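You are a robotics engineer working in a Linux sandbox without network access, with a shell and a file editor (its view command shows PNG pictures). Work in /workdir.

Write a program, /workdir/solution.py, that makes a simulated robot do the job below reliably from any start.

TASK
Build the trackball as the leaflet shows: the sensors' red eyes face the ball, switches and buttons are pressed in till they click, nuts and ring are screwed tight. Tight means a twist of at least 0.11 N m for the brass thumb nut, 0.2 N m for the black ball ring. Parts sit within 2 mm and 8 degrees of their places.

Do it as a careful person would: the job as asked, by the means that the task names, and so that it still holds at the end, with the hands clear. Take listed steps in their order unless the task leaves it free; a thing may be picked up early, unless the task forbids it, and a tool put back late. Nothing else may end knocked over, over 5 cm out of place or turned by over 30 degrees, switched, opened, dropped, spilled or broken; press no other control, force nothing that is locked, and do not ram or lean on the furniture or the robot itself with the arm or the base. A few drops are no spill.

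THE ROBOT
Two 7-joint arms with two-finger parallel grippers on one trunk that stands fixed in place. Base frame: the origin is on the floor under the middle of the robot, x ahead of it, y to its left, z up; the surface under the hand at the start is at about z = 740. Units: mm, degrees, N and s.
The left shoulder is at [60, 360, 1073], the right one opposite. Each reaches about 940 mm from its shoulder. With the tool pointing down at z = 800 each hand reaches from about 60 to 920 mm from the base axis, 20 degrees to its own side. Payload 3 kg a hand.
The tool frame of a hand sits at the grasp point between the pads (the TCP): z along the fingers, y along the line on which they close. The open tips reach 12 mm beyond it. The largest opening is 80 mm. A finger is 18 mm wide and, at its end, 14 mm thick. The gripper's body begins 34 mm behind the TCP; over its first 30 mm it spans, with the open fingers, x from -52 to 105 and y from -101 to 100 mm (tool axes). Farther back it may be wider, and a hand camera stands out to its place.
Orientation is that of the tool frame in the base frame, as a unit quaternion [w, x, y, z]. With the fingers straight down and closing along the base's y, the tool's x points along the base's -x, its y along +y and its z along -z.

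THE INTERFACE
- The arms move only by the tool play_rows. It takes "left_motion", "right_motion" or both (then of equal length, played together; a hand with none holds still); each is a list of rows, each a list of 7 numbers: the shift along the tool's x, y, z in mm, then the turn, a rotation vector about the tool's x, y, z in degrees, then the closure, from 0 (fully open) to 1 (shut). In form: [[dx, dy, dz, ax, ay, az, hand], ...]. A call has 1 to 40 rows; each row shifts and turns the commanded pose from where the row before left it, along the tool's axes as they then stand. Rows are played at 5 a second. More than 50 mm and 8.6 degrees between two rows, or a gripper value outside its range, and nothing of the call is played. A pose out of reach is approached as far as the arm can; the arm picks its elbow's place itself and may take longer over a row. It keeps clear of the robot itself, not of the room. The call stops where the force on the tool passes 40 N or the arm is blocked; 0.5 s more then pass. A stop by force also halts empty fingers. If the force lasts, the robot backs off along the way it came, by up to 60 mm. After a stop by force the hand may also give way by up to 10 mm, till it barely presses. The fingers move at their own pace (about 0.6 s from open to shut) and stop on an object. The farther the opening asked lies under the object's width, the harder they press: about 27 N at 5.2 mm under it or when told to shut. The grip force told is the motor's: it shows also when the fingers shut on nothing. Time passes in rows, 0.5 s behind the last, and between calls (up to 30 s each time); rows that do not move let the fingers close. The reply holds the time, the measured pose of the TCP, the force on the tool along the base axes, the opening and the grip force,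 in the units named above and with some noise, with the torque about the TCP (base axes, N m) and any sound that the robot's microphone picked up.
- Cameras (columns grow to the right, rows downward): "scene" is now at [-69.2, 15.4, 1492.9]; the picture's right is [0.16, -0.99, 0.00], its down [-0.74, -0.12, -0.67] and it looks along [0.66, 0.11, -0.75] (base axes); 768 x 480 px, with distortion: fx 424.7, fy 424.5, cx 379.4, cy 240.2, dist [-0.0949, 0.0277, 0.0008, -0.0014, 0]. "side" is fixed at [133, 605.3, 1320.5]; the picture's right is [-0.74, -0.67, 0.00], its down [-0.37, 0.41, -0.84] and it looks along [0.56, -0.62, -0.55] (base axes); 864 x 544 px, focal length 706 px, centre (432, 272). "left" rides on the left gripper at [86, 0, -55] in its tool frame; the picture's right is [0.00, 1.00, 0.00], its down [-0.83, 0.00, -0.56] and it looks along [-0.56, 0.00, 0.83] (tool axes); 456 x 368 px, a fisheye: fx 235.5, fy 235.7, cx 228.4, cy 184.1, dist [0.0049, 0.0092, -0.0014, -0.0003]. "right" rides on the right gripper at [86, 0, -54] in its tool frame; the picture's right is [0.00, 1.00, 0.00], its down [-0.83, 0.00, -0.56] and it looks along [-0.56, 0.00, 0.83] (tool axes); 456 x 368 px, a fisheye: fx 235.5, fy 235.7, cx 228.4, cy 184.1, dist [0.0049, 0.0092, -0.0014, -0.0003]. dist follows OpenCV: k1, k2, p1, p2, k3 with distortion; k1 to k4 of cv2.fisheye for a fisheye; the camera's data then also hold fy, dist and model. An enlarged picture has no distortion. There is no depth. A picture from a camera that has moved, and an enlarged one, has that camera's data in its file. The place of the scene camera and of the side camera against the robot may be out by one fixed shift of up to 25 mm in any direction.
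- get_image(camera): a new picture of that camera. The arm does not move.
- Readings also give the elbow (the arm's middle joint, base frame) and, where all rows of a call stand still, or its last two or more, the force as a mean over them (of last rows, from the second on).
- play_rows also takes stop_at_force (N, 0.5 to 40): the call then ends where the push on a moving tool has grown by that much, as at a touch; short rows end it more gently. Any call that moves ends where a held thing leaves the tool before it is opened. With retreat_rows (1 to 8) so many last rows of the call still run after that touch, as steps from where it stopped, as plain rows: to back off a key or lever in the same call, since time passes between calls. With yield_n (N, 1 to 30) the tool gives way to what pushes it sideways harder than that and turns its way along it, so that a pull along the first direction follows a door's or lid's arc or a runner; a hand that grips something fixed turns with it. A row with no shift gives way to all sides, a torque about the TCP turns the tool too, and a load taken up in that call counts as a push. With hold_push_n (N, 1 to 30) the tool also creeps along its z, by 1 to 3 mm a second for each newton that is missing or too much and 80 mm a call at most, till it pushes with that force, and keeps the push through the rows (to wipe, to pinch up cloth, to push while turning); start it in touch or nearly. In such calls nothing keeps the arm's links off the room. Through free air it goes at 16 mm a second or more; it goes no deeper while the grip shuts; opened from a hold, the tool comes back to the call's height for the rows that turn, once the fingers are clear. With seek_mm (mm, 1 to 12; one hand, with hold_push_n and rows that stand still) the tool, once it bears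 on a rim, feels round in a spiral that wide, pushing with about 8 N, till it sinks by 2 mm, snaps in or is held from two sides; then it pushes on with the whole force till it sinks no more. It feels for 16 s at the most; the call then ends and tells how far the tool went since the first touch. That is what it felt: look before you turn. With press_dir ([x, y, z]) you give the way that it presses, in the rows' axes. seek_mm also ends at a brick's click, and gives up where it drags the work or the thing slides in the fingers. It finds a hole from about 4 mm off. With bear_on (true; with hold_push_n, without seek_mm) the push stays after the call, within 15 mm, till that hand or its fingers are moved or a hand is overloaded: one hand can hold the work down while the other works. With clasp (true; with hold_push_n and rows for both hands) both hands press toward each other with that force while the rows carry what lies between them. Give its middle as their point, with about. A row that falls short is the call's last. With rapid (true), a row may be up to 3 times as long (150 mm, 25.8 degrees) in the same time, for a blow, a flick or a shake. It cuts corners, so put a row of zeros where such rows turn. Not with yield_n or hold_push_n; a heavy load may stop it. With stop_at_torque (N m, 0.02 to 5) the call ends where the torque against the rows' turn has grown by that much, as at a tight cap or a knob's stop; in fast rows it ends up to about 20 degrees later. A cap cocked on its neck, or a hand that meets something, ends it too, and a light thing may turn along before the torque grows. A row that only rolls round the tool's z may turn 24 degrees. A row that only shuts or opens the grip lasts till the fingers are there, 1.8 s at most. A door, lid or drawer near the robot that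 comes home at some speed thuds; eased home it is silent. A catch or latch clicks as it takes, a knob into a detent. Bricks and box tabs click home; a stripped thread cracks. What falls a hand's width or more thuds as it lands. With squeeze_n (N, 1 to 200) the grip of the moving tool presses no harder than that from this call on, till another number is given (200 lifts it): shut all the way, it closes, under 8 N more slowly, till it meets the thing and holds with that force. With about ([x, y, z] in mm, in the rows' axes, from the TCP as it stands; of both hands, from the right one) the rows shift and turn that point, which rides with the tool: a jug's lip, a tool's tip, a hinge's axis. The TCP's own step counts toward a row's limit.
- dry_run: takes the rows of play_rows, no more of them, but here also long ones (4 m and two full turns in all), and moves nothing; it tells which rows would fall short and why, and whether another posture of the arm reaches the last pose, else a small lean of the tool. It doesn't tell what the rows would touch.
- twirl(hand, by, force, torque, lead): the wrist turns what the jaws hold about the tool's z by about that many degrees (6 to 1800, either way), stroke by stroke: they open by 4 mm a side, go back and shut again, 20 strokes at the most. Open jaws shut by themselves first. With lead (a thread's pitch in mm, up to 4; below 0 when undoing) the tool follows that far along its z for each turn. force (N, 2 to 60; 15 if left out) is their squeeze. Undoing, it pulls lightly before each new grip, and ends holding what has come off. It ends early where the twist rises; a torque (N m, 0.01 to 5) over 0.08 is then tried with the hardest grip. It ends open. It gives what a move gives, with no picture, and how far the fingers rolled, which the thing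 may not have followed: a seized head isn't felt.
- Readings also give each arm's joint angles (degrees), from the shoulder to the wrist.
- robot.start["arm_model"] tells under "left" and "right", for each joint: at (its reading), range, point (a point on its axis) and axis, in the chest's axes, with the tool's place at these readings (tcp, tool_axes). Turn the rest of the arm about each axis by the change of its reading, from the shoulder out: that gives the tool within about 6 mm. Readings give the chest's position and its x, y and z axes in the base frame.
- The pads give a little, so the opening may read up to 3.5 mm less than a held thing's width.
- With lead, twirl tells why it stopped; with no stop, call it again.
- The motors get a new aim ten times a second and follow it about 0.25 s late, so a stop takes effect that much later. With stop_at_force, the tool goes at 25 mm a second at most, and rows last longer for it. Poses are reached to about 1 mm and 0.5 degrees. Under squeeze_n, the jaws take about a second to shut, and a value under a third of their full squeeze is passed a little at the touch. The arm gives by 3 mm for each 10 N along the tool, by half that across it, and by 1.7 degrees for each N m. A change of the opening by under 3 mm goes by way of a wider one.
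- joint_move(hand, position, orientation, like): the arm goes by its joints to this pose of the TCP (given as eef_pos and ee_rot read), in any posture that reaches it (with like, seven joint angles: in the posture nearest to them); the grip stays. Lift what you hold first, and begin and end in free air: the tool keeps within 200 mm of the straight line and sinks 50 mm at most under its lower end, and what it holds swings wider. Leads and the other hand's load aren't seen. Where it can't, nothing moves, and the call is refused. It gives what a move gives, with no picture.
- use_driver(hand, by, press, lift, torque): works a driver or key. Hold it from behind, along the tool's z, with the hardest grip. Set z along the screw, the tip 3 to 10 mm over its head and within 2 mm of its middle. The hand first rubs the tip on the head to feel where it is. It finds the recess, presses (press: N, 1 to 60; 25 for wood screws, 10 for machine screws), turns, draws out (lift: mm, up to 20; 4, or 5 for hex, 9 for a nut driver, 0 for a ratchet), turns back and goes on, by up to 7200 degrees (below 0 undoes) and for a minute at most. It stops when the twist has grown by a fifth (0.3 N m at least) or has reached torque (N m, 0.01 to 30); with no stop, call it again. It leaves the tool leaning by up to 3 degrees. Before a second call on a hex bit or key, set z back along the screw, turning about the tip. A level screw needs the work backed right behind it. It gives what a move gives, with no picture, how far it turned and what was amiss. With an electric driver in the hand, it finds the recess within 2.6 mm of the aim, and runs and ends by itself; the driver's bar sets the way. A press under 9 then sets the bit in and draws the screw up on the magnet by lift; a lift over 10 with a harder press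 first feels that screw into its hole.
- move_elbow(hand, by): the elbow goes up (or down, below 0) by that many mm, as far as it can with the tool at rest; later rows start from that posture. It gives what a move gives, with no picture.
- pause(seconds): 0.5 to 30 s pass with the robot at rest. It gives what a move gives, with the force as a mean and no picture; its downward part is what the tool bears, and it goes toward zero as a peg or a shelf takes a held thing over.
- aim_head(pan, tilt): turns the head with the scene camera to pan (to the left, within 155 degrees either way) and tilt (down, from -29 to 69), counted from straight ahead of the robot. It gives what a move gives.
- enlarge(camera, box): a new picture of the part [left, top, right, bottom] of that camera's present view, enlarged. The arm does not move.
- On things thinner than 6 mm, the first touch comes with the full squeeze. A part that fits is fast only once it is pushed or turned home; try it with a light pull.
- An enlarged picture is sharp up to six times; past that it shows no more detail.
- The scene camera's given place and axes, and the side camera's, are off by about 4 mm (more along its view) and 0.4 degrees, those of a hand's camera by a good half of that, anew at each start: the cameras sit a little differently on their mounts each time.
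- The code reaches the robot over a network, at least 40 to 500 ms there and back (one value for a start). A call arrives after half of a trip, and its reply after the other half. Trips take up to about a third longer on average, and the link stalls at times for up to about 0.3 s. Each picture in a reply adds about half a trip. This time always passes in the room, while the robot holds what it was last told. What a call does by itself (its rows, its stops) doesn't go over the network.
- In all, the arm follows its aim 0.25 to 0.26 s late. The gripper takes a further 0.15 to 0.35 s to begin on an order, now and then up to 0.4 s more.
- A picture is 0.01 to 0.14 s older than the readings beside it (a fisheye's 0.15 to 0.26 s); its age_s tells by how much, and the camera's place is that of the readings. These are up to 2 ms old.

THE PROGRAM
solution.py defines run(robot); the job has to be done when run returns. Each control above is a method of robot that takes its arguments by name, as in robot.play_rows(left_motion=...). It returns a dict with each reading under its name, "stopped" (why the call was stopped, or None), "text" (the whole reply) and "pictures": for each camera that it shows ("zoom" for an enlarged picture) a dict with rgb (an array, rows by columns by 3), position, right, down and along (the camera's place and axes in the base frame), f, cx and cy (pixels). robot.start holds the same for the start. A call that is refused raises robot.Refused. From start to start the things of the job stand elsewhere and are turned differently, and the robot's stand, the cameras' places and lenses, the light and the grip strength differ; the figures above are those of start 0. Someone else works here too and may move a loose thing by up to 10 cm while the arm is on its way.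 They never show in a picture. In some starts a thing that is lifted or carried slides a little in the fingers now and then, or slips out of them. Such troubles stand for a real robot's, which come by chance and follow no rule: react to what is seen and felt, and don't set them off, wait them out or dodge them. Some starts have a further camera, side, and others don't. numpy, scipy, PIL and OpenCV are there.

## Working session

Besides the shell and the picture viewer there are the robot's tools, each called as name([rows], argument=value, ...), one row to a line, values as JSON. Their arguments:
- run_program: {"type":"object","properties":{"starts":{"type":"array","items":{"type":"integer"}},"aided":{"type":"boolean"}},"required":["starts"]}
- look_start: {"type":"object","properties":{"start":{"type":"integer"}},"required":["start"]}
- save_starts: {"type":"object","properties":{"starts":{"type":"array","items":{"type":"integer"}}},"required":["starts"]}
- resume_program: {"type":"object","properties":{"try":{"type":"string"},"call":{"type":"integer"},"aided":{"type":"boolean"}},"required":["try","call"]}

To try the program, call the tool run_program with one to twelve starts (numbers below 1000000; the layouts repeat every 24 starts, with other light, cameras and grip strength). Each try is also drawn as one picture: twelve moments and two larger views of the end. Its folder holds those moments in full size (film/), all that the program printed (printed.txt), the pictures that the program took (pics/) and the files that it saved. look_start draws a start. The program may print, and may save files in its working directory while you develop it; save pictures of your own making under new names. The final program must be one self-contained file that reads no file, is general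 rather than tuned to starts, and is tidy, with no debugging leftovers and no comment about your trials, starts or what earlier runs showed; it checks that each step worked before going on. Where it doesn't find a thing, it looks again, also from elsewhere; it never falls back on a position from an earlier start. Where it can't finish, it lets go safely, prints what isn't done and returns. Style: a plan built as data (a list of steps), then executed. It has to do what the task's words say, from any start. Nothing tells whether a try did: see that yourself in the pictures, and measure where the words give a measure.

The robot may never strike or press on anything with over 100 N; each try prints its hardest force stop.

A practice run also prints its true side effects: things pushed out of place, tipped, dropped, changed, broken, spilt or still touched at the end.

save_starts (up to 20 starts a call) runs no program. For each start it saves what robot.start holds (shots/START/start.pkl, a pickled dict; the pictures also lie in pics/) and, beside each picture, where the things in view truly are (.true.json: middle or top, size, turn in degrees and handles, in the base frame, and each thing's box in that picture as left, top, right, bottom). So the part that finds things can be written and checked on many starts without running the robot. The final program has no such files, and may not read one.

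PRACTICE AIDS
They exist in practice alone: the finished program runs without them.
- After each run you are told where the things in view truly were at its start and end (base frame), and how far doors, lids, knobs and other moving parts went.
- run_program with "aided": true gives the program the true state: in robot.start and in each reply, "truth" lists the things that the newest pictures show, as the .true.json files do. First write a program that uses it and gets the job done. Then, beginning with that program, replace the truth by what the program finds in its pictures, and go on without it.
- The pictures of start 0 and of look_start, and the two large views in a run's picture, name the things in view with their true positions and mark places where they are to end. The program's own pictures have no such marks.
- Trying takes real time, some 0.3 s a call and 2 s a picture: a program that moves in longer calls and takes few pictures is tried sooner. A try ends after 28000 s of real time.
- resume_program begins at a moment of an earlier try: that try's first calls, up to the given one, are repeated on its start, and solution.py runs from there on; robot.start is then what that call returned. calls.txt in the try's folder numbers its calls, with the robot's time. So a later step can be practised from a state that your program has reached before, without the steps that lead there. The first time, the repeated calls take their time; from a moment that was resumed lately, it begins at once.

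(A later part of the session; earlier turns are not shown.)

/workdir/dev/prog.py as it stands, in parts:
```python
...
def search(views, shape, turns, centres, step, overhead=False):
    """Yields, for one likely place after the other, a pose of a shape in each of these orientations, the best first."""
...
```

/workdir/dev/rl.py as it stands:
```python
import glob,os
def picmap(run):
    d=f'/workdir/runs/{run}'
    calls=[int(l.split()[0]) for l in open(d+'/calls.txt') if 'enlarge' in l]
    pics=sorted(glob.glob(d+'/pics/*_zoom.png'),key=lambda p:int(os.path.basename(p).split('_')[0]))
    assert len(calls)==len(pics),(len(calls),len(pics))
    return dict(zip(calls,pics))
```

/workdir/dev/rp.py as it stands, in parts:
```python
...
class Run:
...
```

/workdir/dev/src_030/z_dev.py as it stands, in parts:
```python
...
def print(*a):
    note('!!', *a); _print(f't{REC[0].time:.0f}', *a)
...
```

```bash
cd /workdir/dev; f=/workdir/runs/030_start104/trace.txt; grep -n "DROP ring" $f; sed -n '/DROP ring/,$p' $f | cut -c1-200 | head -60; echo; grep -B22 -A3 "the chassis is not where" /workdir/runs/030_start99/trace.txt | cut -c1-200;  echo; grep -B12 -A3 "the chassis is not where" /workdir/runs/029_start88/trace.txt | cut -c1-200
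```

```text
571:[1024 t1897] DROP ring speed 16 row 17 at [ 696.92 -149.43  827.83]
[1024 t1897] DROP ring speed 16 row 17 at [ 696.92 -149.43  827.83]
[1025 t1897] !! ball ring: injected drop
[1025 t1897] == recover ball ring
[1037 t1910] stock True [634.2  -80.07 759.39   0.     0.    -1.55] [('ring', 690, -135, 0.55), ('button', 509, 176, 0.95), ('button', 746, 177, 0.84)]
[1037 t1910] MISS ring [701.0, -150.0, 772.0] tilt 48
[1037 t1910] == fit ball ring
[1042 t1926]   recognise ring 2 q0.54 [ 701.56 -146.91  763.2 ] tilt 29
[1044 t1931]   recognise ring 3 q0.44 [ 702.   -147.02  765.32] tilt 29
[1049 t1944]   recognise ring 2 q0.11 [653.99 116.46 739.72] tilt 25
[1053 t1952]   recognise ring 2 q0.24 [736.75 131.84 748.46] tilt 34
[1057 t1961]   recognise ring 2 q0.31 [774.19 189.01 726.18] tilt 69
[1063 t1972]   recognise ring 2 q0.21 [620.65 129.23 768.16] tilt 72
[1069 t1984]   recognise ring 2 q0.19 [809.66 260.39 763.63] tilt 36
[1069 t1984] !! ball ring: no loose ring is to be seen
[1069 t1984] == recover ball ring
[1083 t1998] stock True [632.98 -80.34 759.39   0.     0.    -1.58] [('ring', 700, -149, 0.25), ('button', 510, 176, 0.96), ('button', 746, 177, 0.67)]
[1083 t1998] seen ring [701.0, -150.0, 772.0] tilt 48
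[1083 t1998] == fit ball ring
[1087 t2015]   swivel right 122 tilt 0 bend 43
[1088 t2015]   recognise ring 2 q0.67 [ 701.22 -150.03  772.54] tilt 48
[1089 t2019]   swivel right 101 tilt 0 bend 43
[1090 t2019]   recognise ring 3 q0.73 [ 701.43 -150.21  772.51] tilt 48
[1091 t2019]   grasp right c17 [ 701.97 -157.19  778.93] tilt48 wind-133 w58 op74 direct True
[1093 t2032]      r {'stop_at_force': 6} [701.6, -157.0, 811.0] F [-0.9, 0.4, 0.1] Tz 0.0 w 73.8 
[1093 t2032]   swivel right 127 tilt 48 bend 19
[1095 t2034]      r {'stop_at_force': 6} [701.3, -157.2, 797.6] F [0.4, 0.3, 0.1] Tz 0.02 w 73.8 
[1096 t2036]      r {'stop_at_force': 6} [702.2, -157.7, 779.8] F [0.6, 1.1, -0.2] Tz -0.01 w 73.8 
[1099 t2039]   load False q0.17 [-0.28 -0.   10.3 ] w 57.7 tilt 47.8
[1102 t2049]      r {'stop_at_force': 6} [431.8, -154.8, 772.1] F [0.0, 0.8, 0.4] Tz 0.01 w 57.7 stopped in row 14 (right hand): the force 
[1102 t2049] !! ball ring: the right hand was stopped: stopped in row 14 (right hand): the force on the tool changed by as much as was asked; the commanded pose now lies on the row's line, as far alon
[1102 t2049] == recover ball ring
[1106 t2058]      r {'stop_at_force': 6} [432.5, -78.9, 770.2] F [0.3, -0.1, 1.0] Tz 0.02 w 57.7 stopped in row 11 (right hand): the force 
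[1106 t2058] !! ball ring: the right hand was stopped: stopped in row 11 (right hand): the force on the tool changed by as much as was asked; the commanded pose now lies on the row's line, as far alon
[1106 t2058] == recover ball ring
[1110 t2068]      r {'stop_at_force': 6} [431.4, -5.0, 771.1] F [0.9, -0.4, 0.0] Tz -0.03 w 57.7 
[1111 t2069]      r {'stop_at_force': 4} [431.2, -4.2, 769.9] F [0.3, 0.0, -0.1] Tz -0.01 w 57.7 stopped in row 2 (right hand): the force 
[1113 t2072]   put down [431.4   -4.45 759.6 ]
[1124 t2080] stock True [635.94 -76.13 759.39   0.     0.     1.61] [('ring', 431, -5, 0.96), ('button', 509, 177, 0.95), ('button', 746, 177, 0.84)]
[1124 t2080] seen ring [432.0, -5.0, 745.0] tilt 0
[1124 t2080] == fit ball ring
[1129 t2100]   swivel right 109 tilt 0 bend 26
[1130 t2100]   recognise ring 2 q0.86 [431.84  -4.99 745.13] tilt 1
[1131 t2100]   grasp right c1 [431.77  -5.09 754.63] tilt1 wind11 w58 op74 direct True
[1133 t2109]      r {'stop_at_force': 6} [431.8, -5.4, 787.2] F [-0.1, 0.0, -0.9] Tz 0.0 w 73.9 
[1133 t2109]   swivel right 115 tilt 1 bend 20
[1135 t2110]      r {'stop_at_force': 6} [431.1, -4.4, 772.9] F [-0.8, 0.2, -0.1] Tz 0.01 w 73.9 
[1136 t2113]      r {'stop_at_force': 6} [432.2, -4.7, 754.7] F [0.2, -1.1, 0.2] Tz -0.01 w 73.9 
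[1139 t2116]   load True q0.90 [ 0.06 -0.01  9.01] w 57.7 tilt 0.2
[1141 t2122]     elbow {'hand': 'right', 'by': 150} [306.5, -275.0, 1272.4] right hand out of reach, approached as far as the arm can: row 1
[1142 t2122]   load True q0.88 [ 0.03 -0.05  9.09] w 57.7 tilt 0.2
[1143 t2122]   chassis q0.72 226 [635.92 -76.35 759.5    0.03   0.02   1.53]
[1143 t2122]   goal [661.98 -75.81 799.08] tilt 0.7 off [ 0.12 -0.29 39.32]
[1145 t2127]      r {'stop_at_force': 6} [661.0, -75.9, 809.3] F [-0.2, -0.8, -0.2] Tz 0.01 w 57.7 
[1146 t2127]   load True q0.63 [-0.05  0.    9.42] w 57.7 tilt 0.7
[1147 t2127]   chassis q0.74 213 [636.23 -76.63 759.22   0.03  -0.06   1.37]
[1147 t2127]   goal [662.16 -76.15 799.17] tilt 0.9 off [-1.16  0.25 10.13]
[1148 t2130]      r {'stop_at_force': 5} [661.3, -75.7, 801.6] F [-0.4, -0.3, 0.2] Tz -0.01 w 57.6 stopped in row 6 (right hand): the force 
[1150 t2136]      r {'stop_at_torque': 0.1, 'hold_push_n': 4} [661.8, -76.1, 800.1] F [-3.4, -2.8, 4.6] Tz -0.02 w 57.8 
[1150 t2136]   rolled 276 wind -150
[1153 t2139]   chassis q0.60 350 [636.02 -76.31 759.24   0.04  -0.     1.37]

[866 t1578]   chassis q0.73 284 [634.51 -78.75 759.26   0.01  -0.03   1.61]
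[866 t1578]   sits ball True q0.72 53 [-0.59 -0.72 -0.2   0.    0.    0.  ]
[866 t1578] == fit ball ring
[872 t1592]   recognise ring 2 q0.85 [ 767.92 -292.63  751.96] tilt 1
[873 t1592]   grasp right c6 [ 767.78 -292.65  761.46] tilt1 wind-13 w58 op74 direct True
[875 t1602]      r {'stop_at_force': 6} [768.5, -293.5, 793.6] F [-0.6, 0.0, -0.3] Tz -0.02 w 74.6 
[877 t1604]      r {'stop_at_force': 6} [767.9, -292.3, 779.4] F [-0.3, -0.1, 0.0] Tz -0.02 w 74.6 
[878 t1606]      r {'stop_at_force': 6} [769.5, -293.2, 761.0] F [-0.2, -0.9, 0.3] Tz 0.04 w 74.6 
[879 t1607]      r {'stop_at_force': 4} [768.1, -293.1, 762.0] F [-0.4, -0.1, 0.3] Tz -0.02 w 74.6 
[882 t1610]   load True q0.86 [-0.76 -0.1   8.84] w 57.7 tilt 0.2
[884 t1618]   swivel right 117 tilt 1 bend 43
[885 t1618]   load True q0.85 [-0.77 -0.16  8.87] w 57.7 tilt 0.3
[886 t1618]   chassis q0.60 234 [635.98 -78.5  759.4    0.01  -0.     1.7 ]
[886 t1618]   goal [662.89 -77.77 798.76] tilt 1.1 off [-2.19  0.07 41.24]
[888 t1622]      r {'stop_at_force': 6} [663.2, -77.7, 810.1] F [-0.3, -0.3, 0.9] Tz 0.02 w 57.7 
[889 t1622]   load True q0.65 [-0.9  -0.15  9.11] w 57.7 tilt 0.4
[890 t1622]   chassis q0.54 214 [635.92 -78.51 759.29   0.04   0.01   1.58]
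[890 t1622]   goal [662.88 -77.85 798.89] tilt 1.0 off [ 0.32  0.15 11.21]
[891 t1625]      r {'stop_at_force': 5} [662.9, -77.3, 801.8] F [3.3, 0.6, -0.4] Tz 0.04 w 57.1 stopped in row 6 (right hand): the force 
[892 t1631]      r {'hold_push_n': 8, 'seek_mm': 2} [663.0, -77.3, 801.7] F [0.4, 0.6, 0.1] Tz 0.04 w 57.1 the right tool went since the first touch: [0.1, 0.0, 0.0] | stopped in row 5 (right hand): i
[894 t1639]      r {'stop_at_torque': 0.1, 'hold_push_n': 4} [664.5, -74.5, 800.4] F [2.7, 5.6, 5.0] Tz 0.04 w 57.0 
[894 t1639]   rolled 277 wind -150
[898 t1643] !! ball ring: the chassis is not where it was
[898 t1643] == recover ball ring
[910 t1655] stock True [637.47 -73.81 759.4    0.    -0.    -4.55] [('button', 538, 217, 0.97), ('button', 636, 255, 0.96)]
[910 t1655] == fit ball ring

[556 t1098]   rolled 300 wind -150
[560 t1106]      r {'stop_at_force': 8} [696.8, 59.0, 805.0] F [-0.7, 0.5, 0.0] Tz -0.03 w 25.9 
[562 t1112]      r {'stop_at_torque': 0.06, 'hold_push_n': 4} [697.4, 58.7, 803.9] F [-2.3, -0.2, 3.0] Tz -0.06 w 17.0 
[562 t1112]   rolled 300 wind -150
[566 t1121]      r {'stop_at_force': 8} [697.3, 58.9, 804.7] F [-0.1, 0.3, 0.8] Tz -0.02 w 25.9 
[568 t1124]      r {'stop_at_torque': 0.06, 'hold_push_n': 4} [697.4, 59.0, 804.6] F [-0.6, -0.1, 0.7] Tz 0.06 w 17.4 stopped in row 5 (right hand): the torque grew by the amount asked; the commanded 
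[568 t1124]   rolled 300 wind 83
[572 t1131]      r {'stop_at_force': 8} [698.1, 59.0, 805.1] F [0.6, 0.0, -0.1] Tz 0.01 w 26.0 
[574 t1135]      r {'stop_at_torque': 0.13, 'hold_push_n': 5} [698.1, 58.5, 804.9] F [-0.4, 1.4, 0.4] Tz -0.06 w 16.5 stopped in row 6 (right hand): the torque grew by the amount asked; the commanded 
[574 t1135]   rolled 50 wind 134
[576 t1140]      r {'stop_at_torque': 0.25, 'hold_push_n': 5} [698.5, 58.6, 804.9] F [-1.1, -0.4, 0.0] Tz -0.09 w 16.5 stopped in row 7 (right hand): the torque grew by the amount asked; the commanded
[576 t1140]   rolled 30 wind 117
[579 t1143] !! thumb nut 2: the chassis is not where it was
[579 t1143] == recover thumb nut 2
[589 t1156] stock True [630.75  21.69 759.4    0.     0.    -0.49] [('ball', 536, 257, 0.94), ('ring', 760, -165, 0.96), ('button', 493, 98, 0.87), ('button', 705, 272, 0.72), ('nut', 604, -227, 0.93)
[589 t1156] == fit thumb nut 2
```

```bash
cd /workdir/runs; for r in 024 025 026 028 029 030; do echo -n "$r: "; cat ${r}_start*/trace.txt 2>/dev/null | grep -o "heard: [a-z, ]*" | sort | uniq -c | tr '\n' ';'; echo; done; grep -B4 -A4 "heard:.*pop" 0{2,3}*_start*/trace.txt | cut -c1-230 | head -120
```

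```text
024:       6 heard: snap;     29 heard: snap ;
025:       3 heard: snap;      9 heard: snap ;
026:       2 heard: pop;      9 heard: snap;     39 heard: snap ;
028:       5 heard: snap;     32 heard: snap ;
029:       8 heard: snap;     34 heard: snap ;      1 heard: thud;
030:       1 heard: pop;     19 heard: snap;     29 heard: snap ;
026_start13/trace.txt-[207 t342]   chassis q0.79 262 [632.59  69.97 759.34  -0.01  -0.03  -0.38]
026_start13/trace.txt-[207 t342]   goal [598.95  99.64 776.87] tilt 1.5 off [ 0.45 -0.84 10.63]
026_start13/trace.txt-[208 t344]      l {'stop_at_force': 5} [599.1, 99.1, 779.4] F [-0.7, 1.2, 0.3] Tz 0.04 w 9.0 stopped in row 7 (left hand): the force 
026_start13/trace.txt-[209 t346]      l {'stop_at_force': 12} [599.0, 99.1, 776.8] F [-4.0, 1.0, 9.1] Tz -0.05 w 9.0 heard: snap
026_start13/trace.txt:[210 t348]      l {'squeeze_n': 200} [599.0, 99.2, 776.8] F [-0.1, -0.3, 0.6] Tz -0.04 w 15.0 heard: pop
026_start13/trace.txt-[213 t350]   chassis q0.89 465 [632.53  69.68 759.22   0.05  -0.02  -0.37]
026_start13/trace.txt-[213 t350]   sits switch 1 True q0.90 46 [ 0.13 -0.08  0.03  1.1  -0.34  1.6 ]
026_start13/trace.txt-[213 t350] == fit switch 2
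026_start13/trace.txt-[217 t361]     elbow {'hand': 'left', 'by': 150} [286.2, 344.0, 1308.9] left hand out of reach, approached as far as the arm can: row 1
--
026_start15/trace.txt-[696 t1373]   chassis q0.69 251 [683.18  21.91 759.27  -0.02  -0.01   0.59]
026_start15/trace.txt-[696 t1373]   goal [649.47  -8.69 797.79] tilt 1.1 off [-0.77 -0.21 12.01]
026_start15/trace.txt-[697 t1377]      l {'stop_at_force': 5} [649.8, -8.5, 798.5] F [-0.2, -0.2, 2.1] Tz -0.03 w 26.9 
026_start15/trace.txt-[698 t1378]      l {'stop_at_force': 12} [649.8, -8.5, 797.3] F [0.4, 0.3, 0.9] Tz 0.03 w 26.9 heard: snap | stopped in row 5 (left hand): the force 
026_start15/trace.txt:[699 t1380]      l {'squeeze_n': 200} [649.6, -8.4, 797.5] F [-0.6, -0.3, 0.6] Tz 0.04 w 34.7 heard: pop
026_start15/trace.txt-[701 t1382]   chassis q0.78 339 [683.09  22.01 759.38  -0.01   0.02   0.64]
026_start15/trace.txt-[701 t1382]   sits button 2 True q0.94 111 [-0.1  -0.31 -0.66 -0.18  0.27  0.  ]
026_start15/trace.txt-[701 t1382] == inspect look over the trackball
026_start15/trace.txt-[703 t1386]   chassis q0.88 508 [682.93  21.52 759.35  -0.     0.     0.72]
--
030_start101/trace.txt-[1066 t2274]   chassis q0.69 237 [632.27 -73.55 759.32   0.02   0.01  -3.2 ]
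030_start101/trace.txt-[1066 t2274]   goal [600.22 -41.79 797.92] tilt 2.6 off [-0.22  0.19 10.38]
030_start101/trace.txt-[1067 t2277]      l {'stop_at_force': 5} [600.5, -42.1, 798.1] F [0.4, 1.0, 1.9] Tz 0.02 w 26.6 
030_start101/trace.txt-[1068 t2279]      l {'stop_at_force': 12} [600.5, -42.1, 797.5] F [0.3, -2.6, 0.3] Tz -0.05 w 26.6 heard: snap | stopped in row 5 (left hand): the force 
030_start101/trace.txt:[1069 t2280]      l {'squeeze_n': 200} [600.3, -40.5, 797.7] F [-0.8, 0.5, 2.2] Tz 0.05 w 34.4 heard: pop
030_start101/trace.txt-[1071 t2282]   chassis q0.75 394 [632.17 -73.13 759.42   0.07  -0.01  -3.07]
030_start101/trace.txt-[1071 t2282]   sits button 1 True q0.97 119 [-0.03 -0.68 -0.16 -0.16  0.03 -0.  ]
030_start101/trace.txt-[1071 t2282] == fit button 2
030_start101/trace.txt-[1076 t2293]   recognise button 2 q0.97 [653.42 181.03 755.45] tilt 0
```

```bash
cd /workdir/dev; cat > t65.py <<'EOF'
from rp import *
import glob,re
for run,ns in (('026_start13',(208,209,210,211)),('026_start15',(697,698,699,700)),('030_start101',(1067,1068,1069,1070))):
    r=Run(run)
    for n in ns:
        e=r.log[n]; h='left'
        print(run,n,e[0],{k:v for k,v in e[1].items() if 'motion' not in k},[np.round(v,2).tolist() for k,v in e[1].items() if 'motion' in k][0][:2])
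        print('    ',[l for l in e[2]['text'].split('\n') if re.search('heard|sound|stop|left_force|left_torque|left_eef|left_grasp',l)])
EOF
python3 t65.py; grep -h "heard" /workdir/runs/0[0-3]*_start*/printed.txt /workdir/runs/0[0-3]*_start*/calls.txt 2>/dev/null | grep -o "heard: [a-z, ]*" | sort | uniq -c; ls /workdir/runs/026_start13
```

```text
026_start13 208 play_rows {'stop_at_force': 5} [[0.32, -0.11, 1.44, -0.01, -0.24, 0.17, 1.0], [0.32, -0.11, 1.44, -0.02, -0.24, 0.17, 1.0]]
     ['left_eef_pos: [599.1, 99.1, 779.4]', 'left_force: [-0.7, 1.2, 0.3]', 'left_torque: [-0.03, 0.03, 0.04]', 'left_grasp_force: 43.4', "stopped in row 7 (left hand): the force on the tool changed by as much as was asked; the commanded pose now lies on the row's line, as far along as the tool got"]
026_start13 209 play_rows {'stop_at_force': 12} [[0.02, 0.02, 1.4, 0.0, -0.0, 0.0, 1.0], [0.02, 0.02, 1.4, 0.0, -0.0, -0.0, 1.0]]
     ['left_eef_pos: [599.0, 99.1, 776.8]', 'left_force: [-4.0, 1.0, 9.1]', 'left_torque: [0.25, 0.02, -0.05]', 'left_grasp_force: 43.0', 'heard: snap']
026_start13 210 play_rows {'squeeze_n': 200} [[0.0, 0.0, 0.0, 0.0, 0.0, 0.0, 0.81]]
     ['left_eef_pos: [599.0, 99.2, 776.8]', 'left_force: [-0.1, -0.3, 0.6]', 'left_torque: [-0.02, -0.01, -0.04]', 'left_grasp_force: 0.1', 'heard: pop']
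026_start13 211 play_rows {} [[-0.07, -0.05, -6.0, 0.0, -0.0, -0.0, 0.81], [-0.11, -0.08, -10.0, -0.0, -0.0, -0.0, 0.81]]
     ['left_eef_pos: [598.7, 99.1, 823.1]', 'left_force: [-0.1, -0.1, -0.3]', 'left_torque: [-0.01, 0.02, 0.04]', 'left_grasp_force: 0.2']
026_start15 697 play_rows {'stop_at_force': 5} [[0.18, 0.21, 1.53, -0.1, -0.07, -0.01, 1.0], [0.18, 0.21, 1.53, -0.1, -0.07, -0.01, 1.0]]
     ['left_eef_pos: [649.8, -8.5, 798.5]', 'left_force: [-0.2, -0.2, 2.1]', 'left_torque: [0.02, -0.02, -0.03]', 'left_grasp_force: 23.9']
026_start15 698 play_rows {'stop_at_force': 12} [[0.03, -0.01, 1.4, -0.0, -0.0, -0.0, 1.0], [0.03, -0.01, 1.4, 0.0, 0.0, -0.0, 1.0]]
     ['left_eef_pos: [649.8, -8.5, 797.3]', 'left_force: [0.4, 0.3, 0.9]', 'left_torque: [0.07, 0.04, 0.03]', 'left_grasp_force: 23.8', 'heard: snap', "stopped in row 5 (left hand): the force on the tool changed by as much as was asked; the commanded pose now lies on the row's line, as far along as the tool got"]
026_start15 699 play_rows {'squeeze_n': 200} [[0.0, 0.0, 0.0, 0.0, 0.0, 0.0, 0.56]]
     ['left_eef_pos: [649.6, -8.4, 797.5]', 'left_force: [-0.6, -0.3, 0.6]', 'left_torque: [0.0, 0.04, 0.04]', 'left_grasp_force: 0.1', 'heard: pop']
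026_start15 700 play_rows {} [[-0.11, 0.04, -6.0, -0.0, -0.0, 0.0, 0.56], [-0.18, 0.07, -10.0, -0.0, -0.0, 0.0, 0.56]]
     ['left_eef_pos: [650.1, -8.5, 848.0]', 'left_force: [-0.3, 0.3, 0.1]', 'left_torque: [0.0, -0.01, -0.02]', 'left_grasp_force: 0.0']
030_start101 1067 play_rows {'stop_at_force': 5} [[-0.19, 0.11, 0.98, 0.05, -0.03, 0.0, 1.0], [-0.19, 0.11, 0.98, 0.05, -0.03, 0.0, 1.0]]
     ['left_eef_pos: [600.5, -42.1, 798.1]', 'left_force: [0.4, 1.0, 1.9]', 'left_torque: [-0.03, 0.02, 0.02]', 'left_grasp_force: 34.8']
030_start101 1068 play_rows {'stop_at_force': 12} [[-0.06, 0.02, 1.4, 0.0, -0.0, -0.0, 1.0], [-0.06, 0.02, 1.4, 0.0, 0.0, 0.0, 1.0]]
     ['left_eef_pos: [600.5, -42.1, 797.5]', 'left_force: [0.3, -2.6, 0.3]', 'left_torque: [-0.1, -0.1, -0.05]', 'left_grasp_force: 35.4', 'heard: snap', "stopped in row 5 (left hand): the force on the tool changed by as much as was asked; the commanded pose now lies on the row's line, as far along as the tool got"]
030_start101 1069 play_rows {'squeeze_n': 200} [[0.0, 0.0, 0.0, 0.0, 0.0, 0.0, 0.57]]
     ['left_eef_pos: [600.3, -40.5, 797.7]', 'left_force: [-0.8, 0.5, 2.2]', 'left_torque: [0.01, -0.03, 0.05]', 'left_grasp_force: 0.1', 'heard: pop']
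030_start101 1070 play_rows {} [[0.27, -0.08, -5.99, 0.0, -0.0, 0.0, 0.57], [0.45, -0.14, -9.99, -0.0, -0.0, -0.0, 0.57]]
     ['left_eef_pos: [599.6, -42.0, 847.1]', 'left_force: [1.3, -0.1, -0.4]', 'left_torque: [0.03, 0.0, 0.0]', 'left_grasp_force: 0.0']
      2 heard: snap
      5 heard: snap 
calls.txt
film
film.png
log.pkl
pics
printed.txt
solution.py
trace.txt
```

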